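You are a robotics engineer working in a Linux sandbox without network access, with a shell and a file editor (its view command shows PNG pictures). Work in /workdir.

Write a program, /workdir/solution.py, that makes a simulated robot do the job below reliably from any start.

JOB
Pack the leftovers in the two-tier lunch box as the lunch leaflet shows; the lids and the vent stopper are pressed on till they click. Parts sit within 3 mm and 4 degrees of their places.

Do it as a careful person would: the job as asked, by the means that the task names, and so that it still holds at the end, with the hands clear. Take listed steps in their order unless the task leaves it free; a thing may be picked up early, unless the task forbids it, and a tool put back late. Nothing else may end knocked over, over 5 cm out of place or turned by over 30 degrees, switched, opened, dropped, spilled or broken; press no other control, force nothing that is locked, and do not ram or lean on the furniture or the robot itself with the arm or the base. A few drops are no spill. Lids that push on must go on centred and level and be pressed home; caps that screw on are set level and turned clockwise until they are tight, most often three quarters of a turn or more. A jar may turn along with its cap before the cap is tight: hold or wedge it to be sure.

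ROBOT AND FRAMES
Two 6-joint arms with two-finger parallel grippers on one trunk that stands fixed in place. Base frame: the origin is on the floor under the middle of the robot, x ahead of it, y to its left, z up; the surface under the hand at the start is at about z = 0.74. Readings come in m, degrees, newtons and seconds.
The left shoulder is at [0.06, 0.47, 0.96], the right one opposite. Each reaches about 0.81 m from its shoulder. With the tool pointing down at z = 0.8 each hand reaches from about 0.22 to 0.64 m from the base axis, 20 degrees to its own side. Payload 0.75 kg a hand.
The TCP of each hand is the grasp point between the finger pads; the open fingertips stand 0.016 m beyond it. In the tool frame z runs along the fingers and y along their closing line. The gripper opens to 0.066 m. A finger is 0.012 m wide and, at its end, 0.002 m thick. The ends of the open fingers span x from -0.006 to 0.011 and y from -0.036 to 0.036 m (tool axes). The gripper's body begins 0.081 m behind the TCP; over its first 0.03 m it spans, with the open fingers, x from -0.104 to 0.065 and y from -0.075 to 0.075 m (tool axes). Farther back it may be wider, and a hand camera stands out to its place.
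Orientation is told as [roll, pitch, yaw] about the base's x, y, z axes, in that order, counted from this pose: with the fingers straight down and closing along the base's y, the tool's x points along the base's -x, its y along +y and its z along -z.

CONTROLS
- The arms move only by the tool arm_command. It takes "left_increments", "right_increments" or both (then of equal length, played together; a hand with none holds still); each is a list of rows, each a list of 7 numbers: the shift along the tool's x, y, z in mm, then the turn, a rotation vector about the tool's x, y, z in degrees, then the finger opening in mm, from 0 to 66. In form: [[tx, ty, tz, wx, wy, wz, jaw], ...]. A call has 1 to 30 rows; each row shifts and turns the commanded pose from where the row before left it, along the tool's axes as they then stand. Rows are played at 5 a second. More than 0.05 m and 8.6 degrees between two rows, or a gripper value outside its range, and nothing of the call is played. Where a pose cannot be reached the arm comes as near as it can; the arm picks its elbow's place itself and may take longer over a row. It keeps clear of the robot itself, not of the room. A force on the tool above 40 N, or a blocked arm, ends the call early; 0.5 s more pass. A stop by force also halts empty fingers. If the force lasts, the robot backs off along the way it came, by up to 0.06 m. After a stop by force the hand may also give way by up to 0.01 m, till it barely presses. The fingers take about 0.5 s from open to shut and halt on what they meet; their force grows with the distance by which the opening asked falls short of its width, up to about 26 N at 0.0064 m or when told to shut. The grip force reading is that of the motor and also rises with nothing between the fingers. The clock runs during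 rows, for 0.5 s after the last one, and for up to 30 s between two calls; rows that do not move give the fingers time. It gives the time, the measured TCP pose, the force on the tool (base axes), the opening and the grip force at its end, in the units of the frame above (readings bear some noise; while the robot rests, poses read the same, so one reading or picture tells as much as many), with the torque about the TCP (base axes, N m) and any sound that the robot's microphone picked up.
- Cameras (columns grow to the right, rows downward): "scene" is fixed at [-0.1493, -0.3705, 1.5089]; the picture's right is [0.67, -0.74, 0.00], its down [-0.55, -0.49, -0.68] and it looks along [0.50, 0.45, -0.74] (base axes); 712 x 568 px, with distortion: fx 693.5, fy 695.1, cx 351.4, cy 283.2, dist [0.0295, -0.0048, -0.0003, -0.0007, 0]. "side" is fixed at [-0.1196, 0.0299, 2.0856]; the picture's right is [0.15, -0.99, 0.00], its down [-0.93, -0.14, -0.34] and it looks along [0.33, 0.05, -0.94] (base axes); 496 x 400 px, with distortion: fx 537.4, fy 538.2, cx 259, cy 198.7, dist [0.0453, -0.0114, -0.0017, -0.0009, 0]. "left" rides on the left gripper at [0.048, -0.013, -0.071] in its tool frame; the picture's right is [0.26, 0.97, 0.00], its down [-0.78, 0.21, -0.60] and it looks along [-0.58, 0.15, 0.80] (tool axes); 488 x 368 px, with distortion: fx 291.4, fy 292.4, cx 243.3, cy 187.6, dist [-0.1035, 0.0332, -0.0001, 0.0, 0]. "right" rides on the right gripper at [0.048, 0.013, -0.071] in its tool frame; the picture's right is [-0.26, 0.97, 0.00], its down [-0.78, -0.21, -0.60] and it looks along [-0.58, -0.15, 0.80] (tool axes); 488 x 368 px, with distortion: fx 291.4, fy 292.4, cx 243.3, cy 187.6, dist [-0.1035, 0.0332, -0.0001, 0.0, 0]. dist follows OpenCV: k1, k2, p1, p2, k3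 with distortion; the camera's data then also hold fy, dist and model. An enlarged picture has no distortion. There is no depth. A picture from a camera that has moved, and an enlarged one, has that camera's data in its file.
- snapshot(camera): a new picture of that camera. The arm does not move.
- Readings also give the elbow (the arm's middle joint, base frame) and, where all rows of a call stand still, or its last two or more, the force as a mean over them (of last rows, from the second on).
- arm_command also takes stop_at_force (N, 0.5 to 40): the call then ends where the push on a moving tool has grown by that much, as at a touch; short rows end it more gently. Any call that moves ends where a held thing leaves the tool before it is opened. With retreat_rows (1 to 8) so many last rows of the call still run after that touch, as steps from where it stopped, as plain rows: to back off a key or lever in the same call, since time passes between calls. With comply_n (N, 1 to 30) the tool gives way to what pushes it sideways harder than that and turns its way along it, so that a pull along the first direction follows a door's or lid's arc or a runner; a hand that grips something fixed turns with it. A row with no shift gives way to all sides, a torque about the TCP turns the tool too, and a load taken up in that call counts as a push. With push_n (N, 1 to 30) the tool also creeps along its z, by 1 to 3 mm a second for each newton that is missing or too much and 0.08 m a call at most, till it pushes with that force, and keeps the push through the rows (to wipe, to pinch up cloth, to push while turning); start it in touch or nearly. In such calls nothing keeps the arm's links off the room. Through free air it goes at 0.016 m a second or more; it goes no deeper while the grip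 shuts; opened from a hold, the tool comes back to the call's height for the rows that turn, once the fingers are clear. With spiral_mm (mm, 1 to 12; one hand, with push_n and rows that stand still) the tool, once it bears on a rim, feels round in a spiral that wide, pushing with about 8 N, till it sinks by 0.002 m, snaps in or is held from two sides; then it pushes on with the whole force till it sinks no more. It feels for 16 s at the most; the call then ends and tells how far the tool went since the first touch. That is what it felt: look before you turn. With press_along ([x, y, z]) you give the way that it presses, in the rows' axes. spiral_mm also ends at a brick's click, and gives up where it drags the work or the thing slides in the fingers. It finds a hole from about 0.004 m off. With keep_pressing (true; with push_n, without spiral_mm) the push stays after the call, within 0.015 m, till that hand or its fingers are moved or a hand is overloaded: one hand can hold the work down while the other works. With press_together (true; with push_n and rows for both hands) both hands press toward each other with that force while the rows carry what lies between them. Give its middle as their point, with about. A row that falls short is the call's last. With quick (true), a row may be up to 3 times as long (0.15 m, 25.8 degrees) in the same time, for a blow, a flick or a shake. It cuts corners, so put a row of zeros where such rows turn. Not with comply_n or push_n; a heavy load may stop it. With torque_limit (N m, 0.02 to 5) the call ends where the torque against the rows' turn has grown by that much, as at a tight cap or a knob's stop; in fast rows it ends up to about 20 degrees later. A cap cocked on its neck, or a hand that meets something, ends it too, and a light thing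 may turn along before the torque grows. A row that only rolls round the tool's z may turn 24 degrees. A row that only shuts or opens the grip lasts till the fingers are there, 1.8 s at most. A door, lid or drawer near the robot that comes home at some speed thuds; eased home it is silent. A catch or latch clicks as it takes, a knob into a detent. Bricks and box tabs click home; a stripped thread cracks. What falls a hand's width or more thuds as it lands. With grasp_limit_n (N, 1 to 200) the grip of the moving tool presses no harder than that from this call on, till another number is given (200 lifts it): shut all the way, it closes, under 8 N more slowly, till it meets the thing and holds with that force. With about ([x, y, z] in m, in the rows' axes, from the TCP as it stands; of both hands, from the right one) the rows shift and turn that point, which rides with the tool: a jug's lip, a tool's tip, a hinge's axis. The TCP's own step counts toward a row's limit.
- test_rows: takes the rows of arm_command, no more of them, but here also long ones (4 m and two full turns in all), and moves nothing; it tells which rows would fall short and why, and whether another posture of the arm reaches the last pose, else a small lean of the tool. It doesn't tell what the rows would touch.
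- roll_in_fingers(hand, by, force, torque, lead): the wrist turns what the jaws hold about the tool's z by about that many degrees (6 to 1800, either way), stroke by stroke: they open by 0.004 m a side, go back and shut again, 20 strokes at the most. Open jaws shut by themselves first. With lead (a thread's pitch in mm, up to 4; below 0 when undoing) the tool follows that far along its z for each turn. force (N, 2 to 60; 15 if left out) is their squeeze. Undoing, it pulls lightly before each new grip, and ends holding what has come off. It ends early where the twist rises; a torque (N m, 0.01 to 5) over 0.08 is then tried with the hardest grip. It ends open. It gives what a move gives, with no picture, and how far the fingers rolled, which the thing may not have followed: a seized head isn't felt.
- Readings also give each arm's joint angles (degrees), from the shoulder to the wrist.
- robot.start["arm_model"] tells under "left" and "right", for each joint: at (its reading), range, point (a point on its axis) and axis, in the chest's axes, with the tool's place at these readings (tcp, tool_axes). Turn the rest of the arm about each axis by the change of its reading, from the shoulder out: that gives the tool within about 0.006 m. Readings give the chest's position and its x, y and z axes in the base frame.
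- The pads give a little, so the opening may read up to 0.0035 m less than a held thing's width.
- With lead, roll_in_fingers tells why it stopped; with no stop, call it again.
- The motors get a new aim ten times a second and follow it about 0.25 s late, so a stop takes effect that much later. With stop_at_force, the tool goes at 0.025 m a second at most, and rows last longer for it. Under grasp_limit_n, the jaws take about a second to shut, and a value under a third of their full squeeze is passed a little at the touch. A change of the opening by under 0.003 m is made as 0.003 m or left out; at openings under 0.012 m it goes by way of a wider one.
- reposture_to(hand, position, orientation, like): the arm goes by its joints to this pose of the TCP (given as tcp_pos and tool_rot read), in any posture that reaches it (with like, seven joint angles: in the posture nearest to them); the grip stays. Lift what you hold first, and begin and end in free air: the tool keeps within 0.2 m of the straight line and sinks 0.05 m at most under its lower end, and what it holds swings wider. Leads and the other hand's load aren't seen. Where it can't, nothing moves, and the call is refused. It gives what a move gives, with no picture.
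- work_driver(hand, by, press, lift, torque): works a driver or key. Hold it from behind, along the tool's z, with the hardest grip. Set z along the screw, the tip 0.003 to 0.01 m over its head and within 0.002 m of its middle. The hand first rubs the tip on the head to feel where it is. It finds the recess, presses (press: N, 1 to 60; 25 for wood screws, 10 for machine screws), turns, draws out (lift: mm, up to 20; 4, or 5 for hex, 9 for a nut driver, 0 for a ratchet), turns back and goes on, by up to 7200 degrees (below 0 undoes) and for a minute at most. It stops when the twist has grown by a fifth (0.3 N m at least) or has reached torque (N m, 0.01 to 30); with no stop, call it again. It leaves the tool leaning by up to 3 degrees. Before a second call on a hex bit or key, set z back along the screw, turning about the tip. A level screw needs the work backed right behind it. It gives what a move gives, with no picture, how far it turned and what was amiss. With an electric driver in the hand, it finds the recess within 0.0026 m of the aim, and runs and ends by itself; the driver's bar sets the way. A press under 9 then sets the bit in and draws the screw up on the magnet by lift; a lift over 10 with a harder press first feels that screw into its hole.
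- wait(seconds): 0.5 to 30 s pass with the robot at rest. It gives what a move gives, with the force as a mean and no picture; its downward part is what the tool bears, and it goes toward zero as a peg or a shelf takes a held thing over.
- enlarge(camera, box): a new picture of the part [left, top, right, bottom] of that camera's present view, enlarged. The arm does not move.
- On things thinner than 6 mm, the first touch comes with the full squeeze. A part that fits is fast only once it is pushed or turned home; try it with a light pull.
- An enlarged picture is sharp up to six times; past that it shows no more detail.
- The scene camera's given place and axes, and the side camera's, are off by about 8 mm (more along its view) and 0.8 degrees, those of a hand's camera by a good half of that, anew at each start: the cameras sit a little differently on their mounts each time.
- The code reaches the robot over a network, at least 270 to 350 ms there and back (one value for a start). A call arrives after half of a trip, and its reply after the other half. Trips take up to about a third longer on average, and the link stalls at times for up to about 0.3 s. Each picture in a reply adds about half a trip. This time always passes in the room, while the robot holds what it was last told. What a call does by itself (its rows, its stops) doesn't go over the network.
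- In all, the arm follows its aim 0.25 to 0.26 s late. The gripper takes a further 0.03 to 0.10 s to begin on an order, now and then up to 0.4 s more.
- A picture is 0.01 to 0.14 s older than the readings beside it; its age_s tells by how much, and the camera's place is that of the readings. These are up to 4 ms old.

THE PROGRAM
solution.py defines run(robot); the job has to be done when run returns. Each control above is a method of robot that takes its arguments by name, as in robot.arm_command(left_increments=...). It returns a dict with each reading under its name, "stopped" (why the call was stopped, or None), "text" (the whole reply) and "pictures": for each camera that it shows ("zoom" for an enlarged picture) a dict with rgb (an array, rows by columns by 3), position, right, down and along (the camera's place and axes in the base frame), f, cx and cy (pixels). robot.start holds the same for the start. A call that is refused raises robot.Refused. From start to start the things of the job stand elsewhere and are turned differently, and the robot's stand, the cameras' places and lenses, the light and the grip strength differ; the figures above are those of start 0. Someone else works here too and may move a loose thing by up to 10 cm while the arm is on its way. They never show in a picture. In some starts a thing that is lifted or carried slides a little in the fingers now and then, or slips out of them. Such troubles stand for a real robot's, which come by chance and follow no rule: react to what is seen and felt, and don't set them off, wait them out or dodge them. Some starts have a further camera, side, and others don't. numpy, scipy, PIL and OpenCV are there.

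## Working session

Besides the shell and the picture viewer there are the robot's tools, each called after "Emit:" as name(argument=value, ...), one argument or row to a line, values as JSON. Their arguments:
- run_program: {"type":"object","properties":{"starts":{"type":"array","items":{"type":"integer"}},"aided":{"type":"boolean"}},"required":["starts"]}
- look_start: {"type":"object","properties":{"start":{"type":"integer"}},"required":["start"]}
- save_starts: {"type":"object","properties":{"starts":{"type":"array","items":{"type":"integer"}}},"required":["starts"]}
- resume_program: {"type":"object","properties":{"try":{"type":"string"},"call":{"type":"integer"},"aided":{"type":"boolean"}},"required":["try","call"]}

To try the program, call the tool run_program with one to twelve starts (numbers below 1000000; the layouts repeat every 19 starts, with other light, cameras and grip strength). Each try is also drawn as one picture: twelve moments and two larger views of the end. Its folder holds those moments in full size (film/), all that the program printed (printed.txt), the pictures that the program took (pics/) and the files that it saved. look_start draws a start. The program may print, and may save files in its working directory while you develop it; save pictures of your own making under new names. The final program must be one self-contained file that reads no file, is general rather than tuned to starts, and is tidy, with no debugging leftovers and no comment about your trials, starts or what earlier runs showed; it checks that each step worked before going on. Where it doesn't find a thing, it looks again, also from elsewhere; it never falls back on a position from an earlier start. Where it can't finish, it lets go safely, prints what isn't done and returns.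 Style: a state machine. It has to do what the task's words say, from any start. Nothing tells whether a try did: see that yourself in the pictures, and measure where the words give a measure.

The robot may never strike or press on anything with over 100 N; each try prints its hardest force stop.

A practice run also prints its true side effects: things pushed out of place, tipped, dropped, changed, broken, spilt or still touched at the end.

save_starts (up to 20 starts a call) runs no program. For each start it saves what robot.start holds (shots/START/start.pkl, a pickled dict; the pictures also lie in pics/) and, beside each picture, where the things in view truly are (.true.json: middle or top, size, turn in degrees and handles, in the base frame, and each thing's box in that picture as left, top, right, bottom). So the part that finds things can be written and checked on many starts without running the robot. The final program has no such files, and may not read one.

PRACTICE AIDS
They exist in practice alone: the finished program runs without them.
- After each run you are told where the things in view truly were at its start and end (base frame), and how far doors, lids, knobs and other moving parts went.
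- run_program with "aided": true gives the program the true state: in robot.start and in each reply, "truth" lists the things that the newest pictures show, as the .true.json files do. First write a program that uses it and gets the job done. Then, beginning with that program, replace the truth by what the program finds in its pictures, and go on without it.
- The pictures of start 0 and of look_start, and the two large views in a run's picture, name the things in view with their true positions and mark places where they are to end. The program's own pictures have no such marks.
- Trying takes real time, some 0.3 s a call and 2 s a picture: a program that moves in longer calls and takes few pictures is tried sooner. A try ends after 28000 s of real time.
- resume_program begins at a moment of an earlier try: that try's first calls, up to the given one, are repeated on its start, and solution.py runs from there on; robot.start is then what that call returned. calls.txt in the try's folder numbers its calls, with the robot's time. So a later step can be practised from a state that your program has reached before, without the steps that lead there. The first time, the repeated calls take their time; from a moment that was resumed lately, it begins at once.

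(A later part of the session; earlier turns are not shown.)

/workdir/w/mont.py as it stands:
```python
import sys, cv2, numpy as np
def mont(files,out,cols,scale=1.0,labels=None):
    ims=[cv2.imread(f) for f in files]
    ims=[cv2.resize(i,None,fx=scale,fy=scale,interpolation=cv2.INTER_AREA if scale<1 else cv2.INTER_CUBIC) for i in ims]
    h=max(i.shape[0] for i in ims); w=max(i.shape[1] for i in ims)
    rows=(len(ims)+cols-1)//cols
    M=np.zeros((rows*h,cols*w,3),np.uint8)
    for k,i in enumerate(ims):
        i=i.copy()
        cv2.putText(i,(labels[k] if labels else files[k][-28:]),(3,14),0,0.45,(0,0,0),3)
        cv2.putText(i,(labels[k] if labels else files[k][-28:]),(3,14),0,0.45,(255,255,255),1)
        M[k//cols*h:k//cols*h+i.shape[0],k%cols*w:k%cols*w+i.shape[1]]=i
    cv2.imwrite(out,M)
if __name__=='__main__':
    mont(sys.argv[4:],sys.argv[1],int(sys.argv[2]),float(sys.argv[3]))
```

View /workdir/w/a.png

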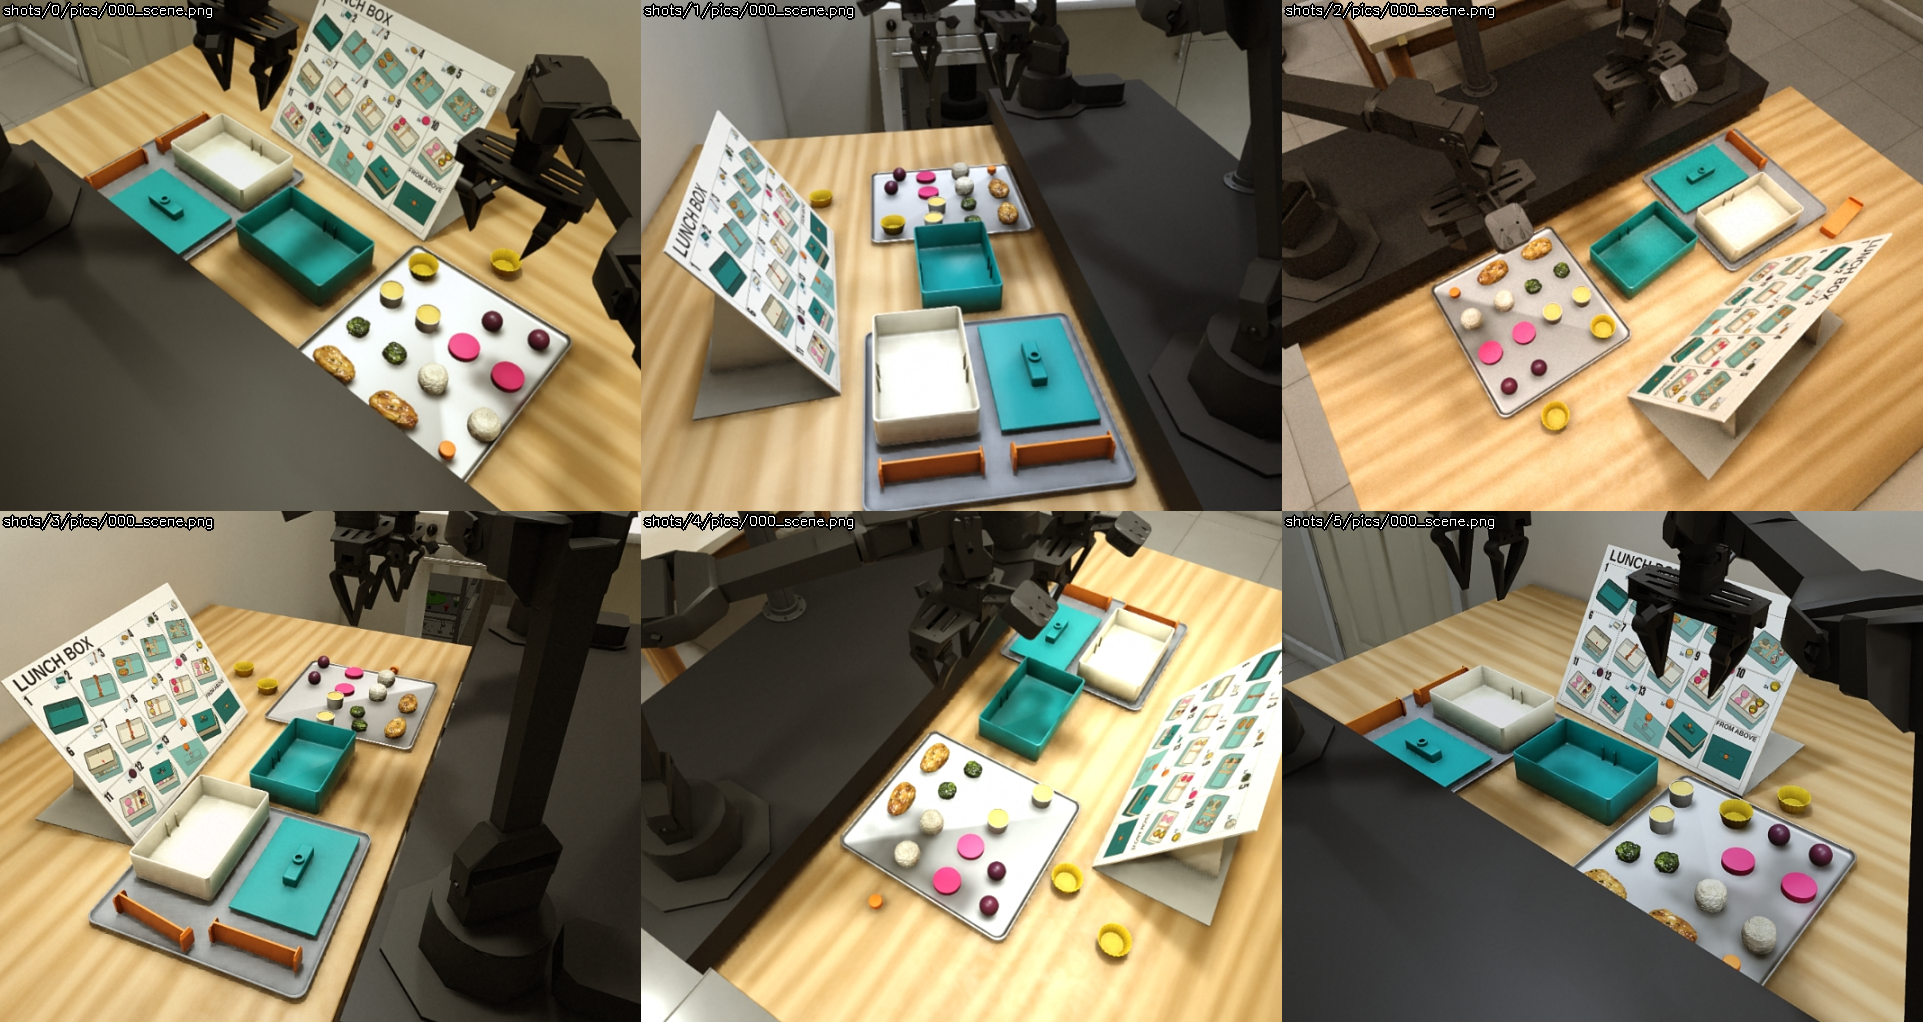

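View /workdir/w/b.png

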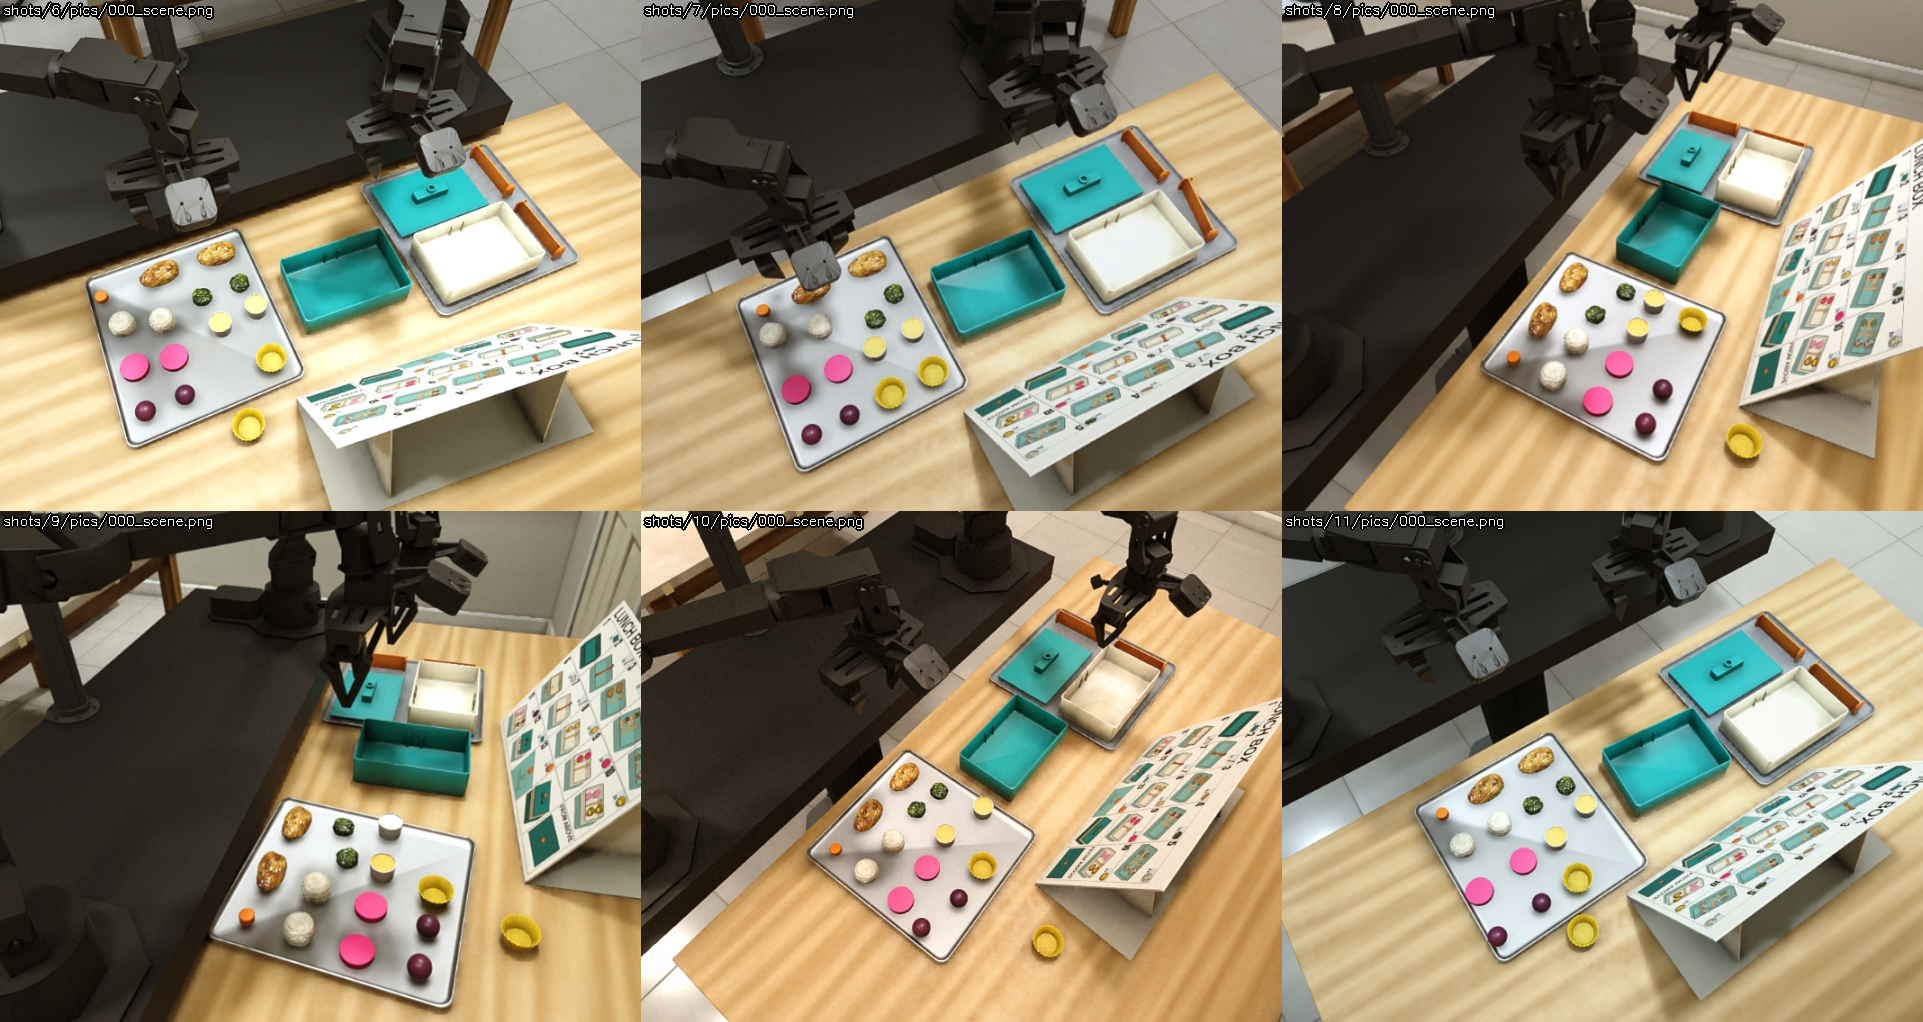

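View /workdir/w/c.png

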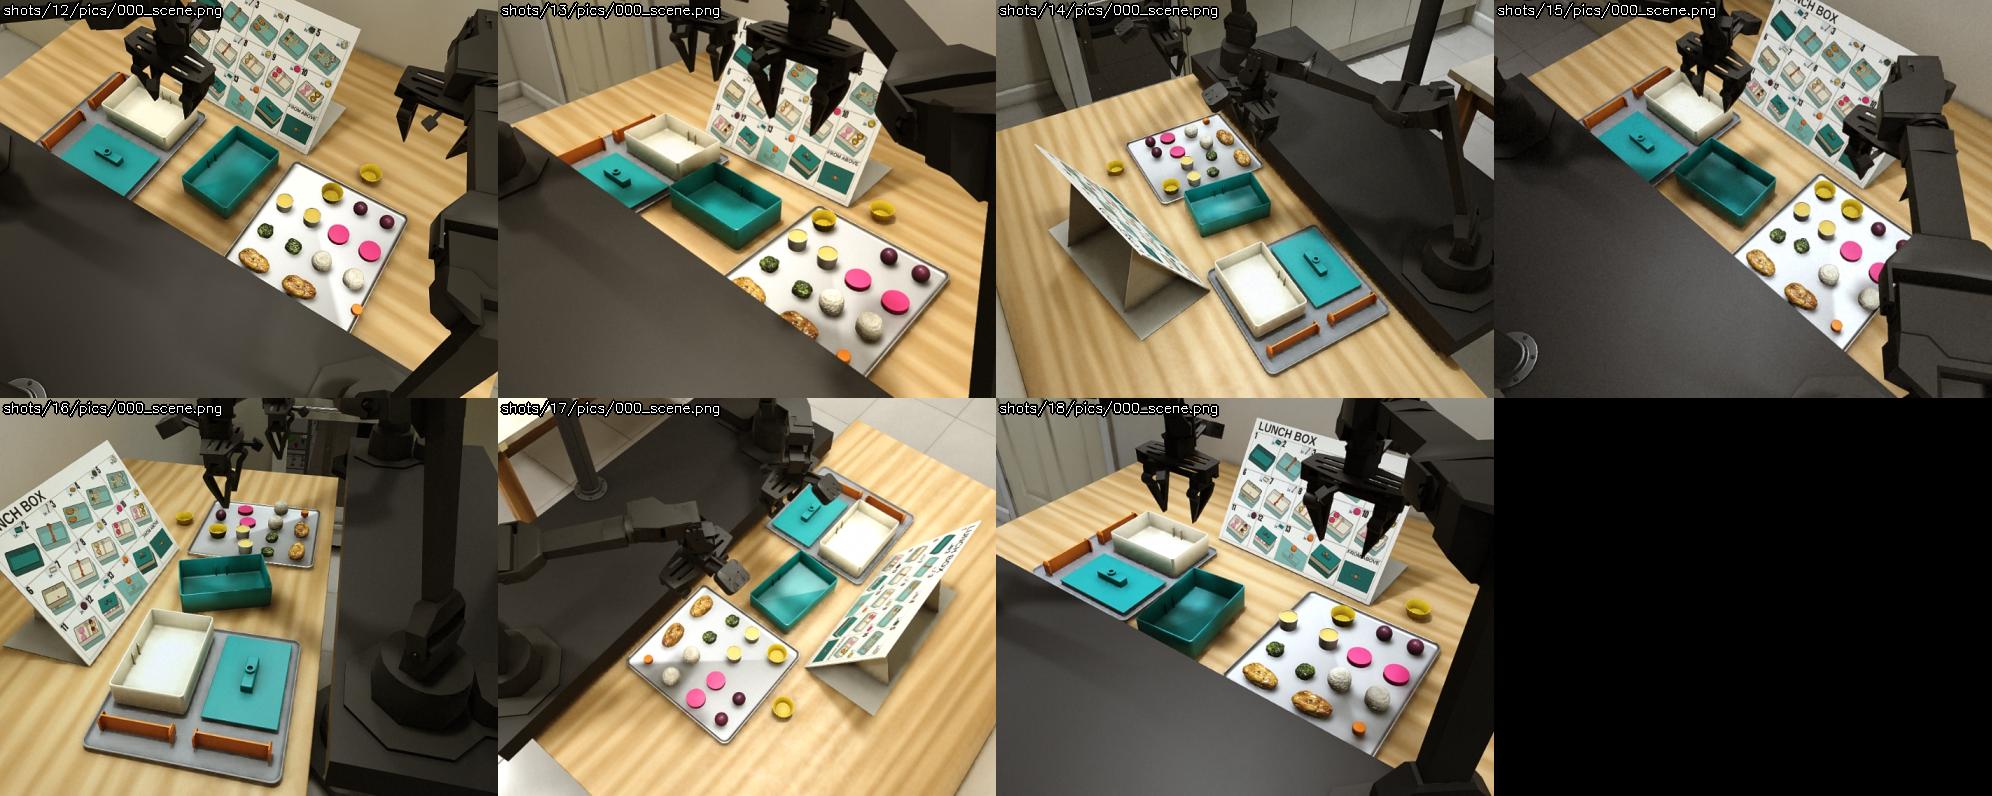

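```bash
cd /workdir; python3 -c "
import json,glob
for s in range(19):
    T={}
    for f in glob.glob(f'shots/{s}/pics/*.true.json'):
        for t in json.load(open(f))['things']:
            T[(t['name'],tuple(t['centre']))]=t
    print('==',s,len(T))
    d={}
    for (n,c),t in sorted(T.items()):
        d.setdefault(n,[]).append('%.3f,%.3f,%.3f y%d t%d'%(*c,t['yaw'],t['tilt']))
    print('  '+' | '.join(n.split()[-2][:3]+n.split()[-1][:3]+' '+' ; '.join(v) if len(n.split())>1 else n+' '+' ; '.join(v) for n,v in d.items()))
"
```

```text
== 0 16
  divider 0.270,0.513,0.762 y-90 t0 ; 0.426,0.513,0.762 y-90 t0 | flucup 0.463,-0.040,0.755 y-90 t0 ; 0.565,-0.130,0.751 y-6 t0 | chipie 0.233,-0.160,0.755 y-85 t0 ; 0.233,-0.055,0.755 y-95 t0 | spiclu 0.306,-0.106,0.752 y-10 t0 ; 0.306,-0.038,0.752 y-90 t0 | boxtie 0.365,0.129,0.767 y-92 t0 | ricbal 0.294,-0.260,0.760 y44 t0 ; 0.306,-0.172,0.760 y-90 t0 | saupot 0.384,-0.106,0.757 y-90 t0 ; 0.384,-0.038,0.757 y-90 t0 | smaplu 0.446,-0.179,0.759 y1 t0 ; 0.463,-0.246,0.759 y-90 t0 | boxtie 0.426,0.370,0.771 y-90 t0
== 1 16
  divider 0.270,0.463,0.762 y-90 t0 ; 0.426,0.463,0.762 y-90 t0 | flucup 0.453,-0.087,0.755 y-90 t0 ; 0.600,-0.223,0.751 y20 t0 | chipie 0.222,-0.206,0.755 y-85 t0 ; 0.223,-0.101,0.755 y-95 t0 | spiclu 0.295,-0.152,0.752 y-10 t0 ; 0.296,-0.084,0.752 y-90 t0 | boxtie 0.351,0.081,0.767 y-90 t0 | ricbal 0.295,-0.288,0.760 y-10 t0 ; 0.295,-0.218,0.760 y-90 t0 | saupot 0.361,-0.145,0.757 y-118 t0 ; 0.374,-0.084,0.757 y-90 t0 | smaplu 0.431,-0.299,0.759 y57 t0 ; 0.452,-0.239,0.759 y-33 t0 | boxtie 0.426,0.320,0.771 y-90 t0
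== 2 16
  divider 0.270,0.463,0.762 y-90 t0 ; 0.537,0.509,0.750 y-169 t90 | flucup 0.463,-0.090,0.755 y-90 t0 ; 0.555,-0.253,0.751 y74 t0 | chipie 0.233,-0.210,0.755 y-85 t0 ; 0.233,-0.105,0.755 y-95 t0 | spiclu 0.306,-0.156,0.752 y-10 t0 ; 0.306,-0.088,0.752 y-90 t0 | boxtie 0.365,0.080,0.767 y-83 t0 | ricbal 0.306,-0.292,0.760 y-10 t0 ; 0.306,-0.222,0.760 y-90 t0 | saupot 0.384,-0.156,0.757 y-90 t0 ; 0.384,-0.088,0.757 y-90 t0 | smaplu 0.463,-0.296,0.759 y-90 t0 ; 0.463,-0.234,0.759 y-90 t0 | boxtie 0.426,0.320,0.771 y-90 t0
== 3 16
  divider 0.320,0.513,0.762 y-90 t0 ; 0.462,0.529,0.762 y-100 t0 | flucup 0.600,-0.112,0.751 y106 t0 ; 0.689,-0.168,0.751 y35 t0 | chipie 0.283,-0.160,0.755 y-85 t0 ; 0.283,-0.055,0.755 y-95 t0 | spiclu 0.356,-0.038,0.752 y-90 t0 ; 0.376,-0.089,0.752 y-164 t0 | boxtie 0.403,0.140,0.767 y-91 t0 | ricbal 0.356,-0.242,0.760 y-10 t0 ; 0.356,-0.172,0.760 y-90 t0 | saupot 0.425,-0.022,0.757 y29 t0 ; 0.434,-0.106,0.757 y-90 t0 | smaplu 0.513,-0.184,0.759 y-90 t0 ; 0.522,-0.268,0.759 y86 t0 | boxtie 0.476,0.370,0.771 y-90 t0
== 4 16
  divider 0.270,0.463,0.762 y-90 t0 ; 0.426,0.463,0.762 y-90 t0 | flucup 0.545,-0.190,0.751 y-80 t0 ; 0.646,-0.241,0.751 y-9 t0 | chipie 0.233,-0.210,0.755 y-85 t0 ; 0.233,-0.105,0.755 y-95 t0 | spiclu 0.290,-0.151,0.752 y-163 t0 ; 0.306,-0.088,0.752 y-90 t0 | boxtie 0.329,0.091,0.767 y-90 t0 | ricbal 0.306,-0.292,0.760 y-10 t0 ; 0.306,-0.222,0.760 y-90 t0 | saupot 0.400,-0.160,0.757 y37 t0 ; 0.440,-0.075,0.757 y167 t0 | smaplu 0.444,-0.240,0.759 y9 t0 ; 0.463,-0.296,0.759 y-90 t0 | boxtie 0.426,0.320,0.771 y-90 t0
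== 5 16
  divider 0.270,0.513,0.762 y-90 t0 ; 0.426,0.513,0.762 y-90 t0 | flucup 0.463,-0.114,0.755 y-90 t0 ; 0.551,-0.162,0.751 y101 t0 | chipie 0.233,-0.160,0.755 y-85 t0 ; 0.233,-0.055,0.755 y-95 t0 | spiclu 0.306,-0.038,0.752 y-90 t0 ; 0.324,-0.091,0.752 y-70 t0 | boxtie 0.397,0.121,0.767 y-88 t0 | ricbal 0.289,-0.249,0.760 y131 t0 ; 0.306,-0.172,0.760 y-90 t0 | saupot 0.384,-0.038,0.757 y-90 t0 ; 0.451,-0.026,0.757 y40 t0 | smaplu 0.463,-0.246,0.759 y-90 t0 ; 0.463,-0.184,0.759 y-90 t0 | boxtie 0.426,0.370,0.771 y-90 t0
== 6 16
  divider 0.270,0.513,0.762 y-90 t0 ; 0.426,0.513,0.762 y-90 t0 | flucup 0.463,-0.040,0.755 y-90 t0 ; 0.547,-0.111,0.751 y168 t0 | chipie 0.233,-0.160,0.755 y-85 t0 ; 0.233,-0.055,0.755 y-95 t0 | spiclu 0.306,-0.106,0.752 y-10 t0 ; 0.306,-0.038,0.752 y-90 t0 | boxtie 0.382,0.130,0.767 y-92 t0 | ricbal 0.306,-0.242,0.760 y-10 t0 ; 0.326,-0.180,0.760 y-2 t0 | saupot 0.365,-0.028,0.757 y-124 t0 ; 0.372,-0.094,0.757 y-167 t0 | smaplu 0.463,-0.246,0.759 y-90 t0 ; 0.463,-0.184,0.759 y-90 t0 | boxtie 0.426,0.370,0.771 y-90 t0
== 7 16
  divider 0.320,0.613,0.762 y-90 t0 ; 0.466,0.624,0.762 y-106 t0 | flucup 0.513,-0.014,0.755 y-90 t0 ; 0.513,0.060,0.755 y-90 t0 | chipie 0.283,-0.060,0.755 y-85 t0 ; 0.283,0.045,0.755 y-95 t0 | spiclu 0.356,0.062,0.752 y-90 t0 ; 0.384,0.015,0.752 y-8 t0 | boxtie 0.430,0.223,0.767 y-94 t0 | ricbal 0.334,-0.146,0.760 y-157 t0 ; 0.356,-0.072,0.760 y-90 t0 | saupot 0.434,-0.006,0.757 y-90 t0 ; 0.434,0.062,0.757 y-90 t0 | smaplu 0.513,-0.146,0.759 y-90 t0 ; 0.513,-0.084,0.759 y-90 t0 | boxtie 0.476,0.470,0.771 y-90 t0
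== 8 16
  divider 0.320,0.513,0.762 y-90 t0 ; 0.476,0.513,0.762 y-90 t0 | flucup 0.493,-0.050,0.755 y-65 t0 ; 0.634,-0.207,0.751 y85 t0 | chipie 0.269,-0.063,0.755 y-94 t0 ; 0.271,-0.168,0.755 y-84 t0 | spiclu 0.343,-0.113,0.752 y-9 t0 ; 0.366,-0.045,0.752 y-87 t0 | boxtie 0.375,0.119,0.767 y-93 t0 | ricbal 0.344,-0.179,0.760 y-89 t0 ; 0.345,-0.249,0.760 y-9 t0 | saupot 0.420,-0.044,0.757 y-89 t0 ; 0.421,-0.112,0.757 y-89 t0 | smaplu 0.501,-0.189,0.759 y-89 t0 ; 0.502,-0.251,0.759 y-89 t0 | boxtie 0.476,0.370,0.771 y-90 t0
== 9 16
  divider 0.270,0.463,0.762 y-90 t0 ; 0.426,0.463,0.762 y-90 t0 | flucup 0.451,-0.186,0.755 y-112 t0 ; 0.562,-0.223,0.751 y48 t0 | chipie 0.219,-0.202,0.755 y-89 t0 ; 0.227,-0.098,0.755 y-99 t0 | spiclu 0.301,-0.086,0.752 y-94 t0 ; 0.319,-0.149,0.752 y-162 t0 | boxtie 0.385,0.106,0.767 y-178 t0 | ricbal 0.285,-0.290,0.760 y-14 t0 ; 0.291,-0.220,0.760 y-94 t0 | saupot 0.372,-0.073,0.757 y157 t0 ; 0.373,-0.160,0.757 y-94 t0 | smaplu 0.441,-0.306,0.759 y-94 t0 ; 0.446,-0.244,0.759 y-94 t0 | boxtie 0.426,0.320,0.771 y-90 t0
== 10 16
  divider 0.320,0.513,0.762 y-90 t0 ; 0.476,0.513,0.762 y-90 t0 | flucup 0.501,-0.108,0.755 y-88 t0 ; 0.661,-0.142,0.751 y-27 t0 | chipie 0.270,-0.056,0.755 y-93 t0 ; 0.273,-0.161,0.755 y-83 t0 | spiclu 0.335,-0.093,0.752 y19 t0 ; 0.342,-0.037,0.752 y-88 t0 | boxtie 0.398,0.130,0.767 y-90 t0 | ricbal 0.346,-0.171,0.760 y-88 t0 ; 0.348,-0.241,0.760 y-8 t0 | saupot 0.413,-0.104,0.757 y-42 t0 ; 0.433,-0.016,0.757 y123 t0 | smaplu 0.486,-0.254,0.759 y79 t0 ; 0.503,-0.178,0.759 y-88 t0 | boxtie 0.476,0.370,0.771 y-90 t0
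== 11 16
  divider 0.370,0.463,0.762 y-90 t0 ; 0.526,0.463,0.762 y-90 t0 | flucup 0.563,-0.164,0.755 y-90 t0 ; 0.637,-0.203,0.751 y77 t0 | chipie 0.333,-0.210,0.755 y-85 t0 ; 0.333,-0.105,0.755 y-95 t0 | spiclu 0.406,-0.156,0.752 y-10 t0 ; 0.406,-0.088,0.752 y-90 t0 | boxtie 0.473,0.085,0.767 y-96 t0 | ricbal 0.406,-0.292,0.760 y-10 t0 ; 0.406,-0.222,0.760 y-90 t0 | saupot 0.462,-0.081,0.757 y-33 t0 ; 0.484,-0.156,0.757 y-90 t0 | smaplu 0.563,-0.234,0.759 y-90 t0 ; 0.569,-0.318,0.759 y-134 t0 | boxtie 0.526,0.320,0.771 y-90 t0
== 12 16
  divider 0.270,0.413,0.762 y-90 t0 ; 0.426,0.413,0.762 y-90 t0 | flucup 0.463,-0.214,0.755 y-90 t0 ; 0.561,-0.263,0.751 y-179 t0 | chipie 0.233,-0.260,0.755 y-85 t0 ; 0.233,-0.155,0.755 y-95 t0 | spiclu 0.306,-0.206,0.752 y-10 t0 ; 0.306,-0.138,0.752 y-90 t0 | boxtie 0.387,0.004,0.767 y174 t0 | ricbal 0.306,-0.342,0.760 y-10 t0 ; 0.306,-0.272,0.760 y-90 t0 | saupot 0.384,-0.206,0.757 y-90 t0 ; 0.384,-0.138,0.757 y-90 t0 | smaplu 0.463,-0.346,0.759 y-90 t0 ; 0.463,-0.284,0.759 y-90 t0 | boxtie 0.426,0.270,0.771 y-90 t0
== 13 16
  divider 0.270,0.513,0.762 y-90 t0 ; 0.426,0.513,0.762 y-90 t0 | flucup 0.463,-0.040,0.755 y-90 t0 ; 0.571,-0.104,0.751 y145 t0 | chipie 0.233,-0.160,0.755 y-85 t0 ; 0.233,-0.055,0.755 y-95 t0 | spiclu 0.299,-0.117,0.752 y5 t0 ; 0.306,-0.038,0.752 y-90 t0 | boxtie 0.362,0.131,0.767 y89 t0 | ricbal 0.306,-0.242,0.760 y-10 t0 ; 0.306,-0.172,0.760 y-90 t0 | saupot 0.384,-0.106,0.757 y-90 t0 ; 0.384,-0.038,0.757 y-90 t0 | smaplu 0.463,-0.246,0.759 y-90 t0 ; 0.463,-0.184,0.759 y-90 t0 | boxtie 0.426,0.370,0.771 y-90 t0
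== 14 16
  divider 0.270,0.413,0.762 y-90 t0 ; 0.426,0.413,0.762 y-90 t0 | flucup 0.463,-0.140,0.755 y-90 t0 ; 0.567,-0.289,0.751 y38 t0 | chipie 0.233,-0.260,0.755 y-85 t0 ; 0.233,-0.155,0.755 y-95 t0 | spiclu 0.306,-0.206,0.752 y-10 t0 ; 0.333,-0.142,0.752 y95 t0 | boxtie 0.363,-0.001,0.767 y174 t0 | ricbal 0.294,-0.261,0.760 y-2 t0 ; 0.311,-0.331,0.760 y156 t0 | saupot 0.384,-0.206,0.757 y-90 t0 ; 0.394,-0.138,0.757 y-100 t0 | smaplu 0.439,-0.344,0.759 y11 t0 ; 0.441,-0.291,0.759 y51 t0 | boxtie 0.426,0.270,0.771 y-90 t0
== 15 16
  divider 0.270,0.413,0.762 y-90 t0 ; 0.426,0.413,0.762 y-90 t0 | flucup 0.463,-0.214,0.755 y-90 t0 ; 0.463,-0.140,0.755 y-90 t0 | chipie 0.233,-0.260,0.755 y-85 t0 ; 0.233,-0.155,0.755 y-95 t0 | spiclu 0.306,-0.138,0.752 y-90 t0 ; 0.322,-0.190,0.752 y-38 t0 | boxtie 0.323,0.037,0.767 y-86 t0 | ricbal 0.306,-0.272,0.760 y-90 t0 ; 0.319,-0.359,0.760 y59 t0 | saupot 0.384,-0.206,0.757 y-90 t0 ; 0.384,-0.138,0.757 y-90 t0 | smaplu 0.463,-0.346,0.759 y-90 t0 ; 0.463,-0.284,0.759 y-90 t0 | boxtie 0.426,0.270,0.771 y-90 t0
== 16 16
  divider 0.320,0.563,0.762 y-90 t0 ; 0.476,0.563,0.762 y-90 t0 | flucup 0.500,-0.050,0.755 y-90 t0 ; 0.610,-0.102,0.751 y4 t0 | chipie 0.283,-0.110,0.755 y-85 t0 ; 0.283,-0.005,0.755 y-95 t0 | spiclu 0.356,-0.056,0.752 y-10 t0 ; 0.356,0.012,0.752 y-90 t0 | boxtie 0.428,0.175,0.767 y-160 t0 | ricbal 0.353,-0.208,0.760 y-151 t0 ; 0.356,-0.122,0.760 y-90 t0 | saupot 0.413,0.011,0.757 y39 t0 ; 0.434,-0.056,0.757 y-90 t0 | smaplu 0.513,-0.134,0.759 y-90 t0 ; 0.521,-0.213,0.759 y-123 t0 | boxtie 0.476,0.420,0.771 y-90 t0
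== 17 16
  divider 0.288,0.501,0.762 y-85 t0 ; 0.426,0.513,0.762 y-90 t0 | flucup 0.463,-0.040,0.755 y-90 t0 ; 0.554,-0.136,0.751 y-48 t0 | chipie 0.233,-0.160,0.755 y-85 t0 ; 0.233,-0.055,0.755 y-95 t0 | spiclu 0.306,-0.106,0.752 y-10 t0 ; 0.320,-0.035,0.752 y-3 t0 | boxtie 0.391,0.123,0.767 y84 t0 | ricbal 0.306,-0.242,0.760 y-10 t0 ; 0.306,-0.172,0.760 y-90 t0 | saupot 0.384,-0.106,0.757 y-90 t0 ; 0.384,-0.038,0.757 y-90 t0 | smaplu 0.463,-0.246,0.759 y-90 t0 ; 0.463,-0.184,0.759 y-90 t0 | boxtie 0.426,0.370,0.771 y-90 t0
== 18 16
  divider 0.320,0.413,0.762 y-90 t0 ; 0.476,0.413,0.762 y-90 t0 | flucup 0.499,-0.197,0.755 y23 t0 ; 0.611,-0.311,0.751 y-142 t0 | chipie 0.270,-0.254,0.755 y-87 t0 ; 0.273,-0.149,0.755 y-97 t0 | spiclu 0.330,-0.207,0.752 y75 t0 ; 0.347,-0.135,0.752 y-92 t0 | boxtie 0.329,0.049,0.767 y5 t0 | ricbal 0.341,-0.338,0.760 y-12 t0 ; 0.343,-0.269,0.760 y-92 t0 | saupot 0.423,-0.205,0.757 y-92 t0 ; 0.424,-0.115,0.757 y-68 t0 | smaplu 0.497,-0.347,0.759 y-92 t0 ; 0.499,-0.285,0.759 y-92 t0 | boxtie 0.476,0.270,0.771 y-90 t0
```

Emit:
look_start(
  start=3,
)

```text
time_s: 0.0
left_tcp_pos: [0.3043, 0.182, 1.091]
left_tool_rot: [0.5, 0.4, 0.0]
left_ft_force: [1.0, -0.1, 0.7]
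left_moment: [0.0, 0.02, -0.02]
left_finger_gap: 0.0659
left_gripper_force: 0.1
left_joint angles: [49.7, 4.3, 0.0, 78.8, 0.0, 97.6, 49.6]
left_elbow: [0.113, 0.4068, 1.2549]
right_tcp_pos: [0.3235, -0.1441, 1.0099]
right_tool_rot: [-0.6, 0.4, 0.1]
right_ft_force: [0.2, -0.6, -0.3]
right_moment: [0.01, -0.02, 0.01]
right_finger_gap: 0.0659
right_gripper_force: 0.0
right_joint angles: [51.0, 12.5, 0.0, 83.3, 0.0, 84.9, 50.9]
right_elbow: [0.1371, -0.3741, 1.24]
chest position: [-0.0001, -0.0, 0.9601]
chest axes: [[1.0, 0.0, 0.0], [0.0, 1.0, 0.0], [0.0, 0.0, 1.0]]
pictures: runs/002_start3/pics/000_scene.png, runs/002_start3/pics/000_right.png, runs/002_start3/pics/000_left.png, runs/002_start3/pics/000_side.png
```

View /workdir/runs/002_start3/pics/000_scene.png

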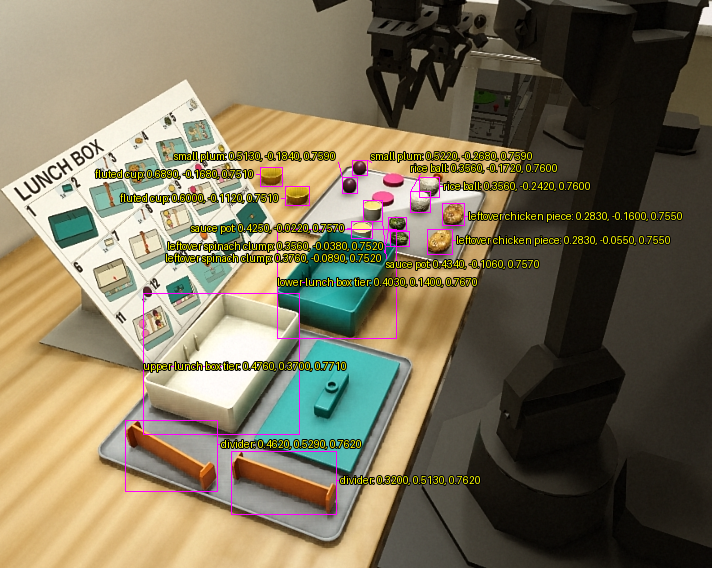

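```bash
cd /workdir; cat > solution.py <<'E'
import numpy as np, cv2, pickle
def run(robot):
    print([m for m in dir(robot) if not m.startswith('_')])
    print(robot.start.get('truth'))
    p=robot.start['pictures']['scene']
    for k,box in enumerate([[0,80,280,370],[0,100,140,230],[100,100,240,230],[20,220,160,370],[130,170,280,320],[250,280,430,480],[90,400,370,550],[270,220,410,340],[130,290,310,440]]):
        r=robot.enlarge(camera='scene',box=box)
        print(r['text'])
        print({a:(b if a!='rgb' else b.shape) for a,b in r['pictures']['zoom'].items()})
E
```

```text
(no output)
```

Emit:
run_program(
  starts=[3],
  aided=true,
)

```text
start 3: the program ran to its end; ended at 5 s after 9 calls; force stops 0; side effects: none; picture: runs/003_start3/film.png
truly, at the start (base frame, m): lower lunch box tier middle [0.403, 0.14, 0.767], turned -91.0 degrees; upper lunch box tier middle [0.476, 0.37, 0.771], turned -90.0 degrees; divider middle [0.32, 0.513, 0.762], turned -90.0 degrees; leftover chicken piece middle [0.283, -0.055, 0.755], turned -95.0 degrees; leftover spinach clump middle [0.356, -0.038, 0.752], turned -90.0 degrees; rice ball middle [0.356, -0.172, 0.76], turned -90.0 degrees; sauce pot middle [0.425, -0.022, 0.757], turned 29.0 degrees; fluted cup middle [0.6, -0.112, 0.751], turned 106.0 degrees; small plum middle [0.513, -0.184, 0.759], turned -90.0 degrees; divider middle [0.462, 0.529, 0.762], turned -100.0 degrees; leftover chicken piece middle [0.283, -0.16, 0.755], turned -85.0 degrees; leftover spinach clump middle [0.376, -0.089, 0.752], turned -164.0 degrees; rice ball middle [0.356, -0.242, 0.76], turned -10.0 degrees; sauce pot middle [0.434, -0.106, 0.757], turned -90.0 degrees; fluted cup middle [0.689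, -0.168, 0.751], turned 35.0 degrees; small plum middle [0.522, -0.268, 0.759], turned 86.0 degrees
truly, at the end (base frame, m): lower lunch box tier middle [0.403, 0.14, 0.767], turned -91.0 degrees; upper lunch box tier middle [0.476, 0.37, 0.771], turned -90.0 degrees; divider middle [0.32, 0.513, 0.762], turned -90.0 degrees; leftover chicken piece middle [0.283, -0.055, 0.755], turned -95.0 degrees; leftover spinach clump middle [0.356, -0.038, 0.752], turned -90.0 degrees; rice ball middle [0.356, -0.172, 0.76], turned -90.0 degrees; sauce pot middle [0.425, -0.022, 0.757], turned 29.0 degrees; fluted cup middle [0.6, -0.112, 0.751], turned 106.0 degrees; small plum middle [0.513, -0.184, 0.759], turned -90.0 degrees; divider middle [0.462, 0.529, 0.762], turned -100.0 degrees; leftover chicken piece middle [0.283, -0.16, 0.755], turned -85.0 degrees; leftover spinach clump middle [0.376, -0.089, 0.752], turned -164.0 degrees; rice ball middle [0.356, -0.242, 0.76], turned -10.0 degrees; sauce pot middle [0.434, -0.106, 0.757], turned -90.0 degrees; fluted cup middle [0.689, -0.168, 0.751], turned 35.0 degrees; small plum middle [0.522, -0.268, 0.759], turned 86.0 degrees
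': 1187.5, 'cx': 712.7, 'cy': 399.5, 'age_s': 0.028, 'rgb': (571, 712, 3)}
4.42 times; it has an f, cx and cy of its own
{'position': array([0.1051, 0.8712, 1.3672]), 'right': array([-0.9349, -0.3549,  0.    ]), 'down': array([-0.2117,  0.5577, -0.8026]), 'along': array([ 0.2848, -0.7503, -0.5965]), 'f': 2654.0, 'cx': 1589.2, 'cy': 802.9, 'age_s': 0.03, 'rgb': (571, 712, 3)}
4.42 times; it has an f, cx and cy of its own
{'position': array([0.1051, 0.8712, 1.3672]), 'right': array([-0.9349, -0.3549,  0.    ]), 'down': array([-0.2117,  0.5577, -0.8026]), 'along': array([ 0.2848, -0.7503, -0.5965]), 'f': 2649.0, 'cx': 1152.4, 'cy': 803.5, 'age_s': 0.029, 'rgb': (571, 712, 3)}
3.83 times; it has an f, cx and cy of its own
{'position': array([0.1051, 0.8712, 1.3672]), 'right': array([-0.9349, -0.3549,  0.    ]), 'down': array([-0.2117,  0.5577, -0.8026]), 'along': array([ 0.2848, -0.7503, -0.5965]), 'f': 2297.3, 'cx': 1349.3, 'cy': 240.3, 'age_s': 0.019, 'rgb': (571, 712, 3)}
3.82 times; it has an f, cx and cy of its own
{'position': array([0.1051, 0.8712, 1.3672]), 'right': array([-0.9349, -0.3549,  0.    ]), 'down': array([-0.2117,  0.5577, -0.8026]), 'along': array([ 0.2848, -0.7503, -0.5965]), 'f': 2292.4, 'cx': 913.0, 'cy': 430.7, 'age_s': 0.038, 'rgb': (571, 712, 3)}
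2.87 times; it has an f, cx and cy of its own
{'position': array([0.1051, 0.8712, 1.3672]), 'right': array([-0.9349, -0.3549,  0.    ]), 'down': array([-0.2117,  0.5577, -0.8026]), 'along': array([ 0.2848, -0.7503, -0.5965]), 'f': 1721.4, 'cx': 388.5, 'cy': 9.0, 'age_s': 0.047, 'rgb': (571, 712, 3)}
2.56 times; it has an f, cx and cy of its own
{'position': array([0.1051, 0.8712, 1.3672]), 'right': array([-0.9349, -0.3549,  0.    ]), 'down': array([-0.2117,  0.5577, -0.8026]), 'along': array([ 0.2848, -0.7503, -0.5965]), 'f': 1535.8, 'cx': 664.4, 'cy': -168.4, 'age_s': 0.032, 'rgb': (571, 712, 3)}
4.77 times; it has an f, cx and cy of its own
{'position': array([0.1051, 0.8712, 1.3672]), 'right': array([-0.9349, -0.3549,  0.    ]), 'down': array([-0.2117,  0.5577, -0.8026]), 'along': array([ 0.2848, -0.7503, -0.5965]), 'f': 2860.7, 'cx': 410.3, 'cy': 300.4, 'age_s': 0.018, 'rgb': (571, 712, 3)}
3.82 times; it has an f, cx and cy of its own
{'position': array([0.1051, 0.8712, 1.3672]), 'right': array([-0.9349, -0.3549,  0.    ]), 'down': array([-0.2117,  0.5577, -0.8026]), 'along': array([ 0.2848, -0.7503, -0.5965]), 'f': 2293.6, 'cx': 856.1, 'cy': -26.2, 'age_s': 0.017, 'rgb': (571, 712, 3)}
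```

```bash
cd /workdir; ls -R runs/003_start3 | head -60; head -c 1500 runs/003_start3/printed.txt; cat runs/003_start3/calls.txt; python3 w/mont.py w/a.png 3 1 runs/003_start3/pics/*zoom.png
```

```text
runs/003_start3:
calls.txt
film
film.png
pics
printed.txt
solution.py

runs/003_start3/film:
00_0s.png
01_0s.png
02_0s.png
03_0s.png
04_0s.png
05_0s.png
06_5s.png
07_5s.png
08_5s.png
09_5s.png
10_5s.png
11_5s.png

runs/003_start3/pics:
000_left.json
000_left.png
000_right.json
000_right.png
000_scene.json
000_scene.png
000_side.json
000_side.png
001_zoom.json
001_zoom.png
002_zoom.json
002_zoom.png
003_zoom.json
003_zoom.png
004_zoom.json
004_zoom.png
005_zoom.json
005_zoom.png
006_zoom.json
006_zoom.png
007_zoom.json
007_zoom.png
008_zoom.json
008_zoom.png
009_zoom.json
009_zoom.png
['Refused', 'start']
[{'name': 'lower lunch box tier', 'centre': [0.403, 0.14, 0.767], 'size': [0.196, 0.13, 0.054], 'yaw': -91.0, 'tilt': 0, 'foot_top_z': [0.74, 0.794]}, {'name': 'upper lunch box tier', 'centre': [0.476, 0.37, 0.771], 'size': [0.196, 0.13, 0.054], 'yaw': -90.0, 'tilt': 0, 'foot_top_z': [0.744, 0.798]}, {'name': 'divider', 'centre': [0.32, 0.513, 0.762], 'size': [0.02, 0.123, 0.036], 'yaw': -90.0, 'tilt': 0, 'foot_top_z': [0.744, 0.78]}, {'name': 'leftover chicken piece', 'centre': [0.283, -0.055, 0.755], 'size': [0.07, 0.04, 0.022], 'yaw': -95.0, 'tilt': 0, 'foot_top_z': [0.744, 0.766]}, {'name': 'leftover spinach clump', 'centre': [0.356, -0.038, 0.752], 'size': [0.033, 0.033, 0.016], 'yaw': -90.0, 'tilt': 0, 'foot_top_z': [0.744, 0.76]}, {'name': 'rice ball', 'centre': [0.356, -0.172, 0.76], 'size': [0.042, 0.042, 0.032], 'yaw': -90.0, 'tilt': 0, 'foot_top_z': [0.744, 0.776]}, {'name': 'sauce pot', 'centre': [0.425, -0.022, 0.757], 'size': [0.038, 0.038, 0.026], 'yaw':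 29.0, 'tilt': 0, 'foot_top_z': [0.744, 0.77]}, {'name': 'fluted cup', 'centre': [0.6, -0.112, 0.751], 'size': [0.049, 0.047, 0.023], 'yaw': 106.0, 'tilt': 0, 'foot_top_z': [0.74, 0.763]}, {'name': 'small plum', 'centre': [0.513, -0.184, 0.759], 'size': [0.031, 0.031, 0.03], 'yaw': -90.0, 'tilt': 0, 'foot_top_z': [0.744, 0.774]}, {'name': 'divider', 'centre': [0.462, 0.529, 0.762], 'size': [0.02, 0.123, 0.036], 'yaw': -100.0, 'tilt': 0, 'foot_top_z': [0.744, 0.78]}, {'name': 'leftover chicke1 0.2 s enlarge
2 0.8 s enlarge
3 1.3 s enlarge
4 1.8 s enlarge
5 2.3 s enlarge
6 2.8 s enlarge
7 3.4 s enlarge
8 4.0 s enlarge
9 4.5 s enlarge
```

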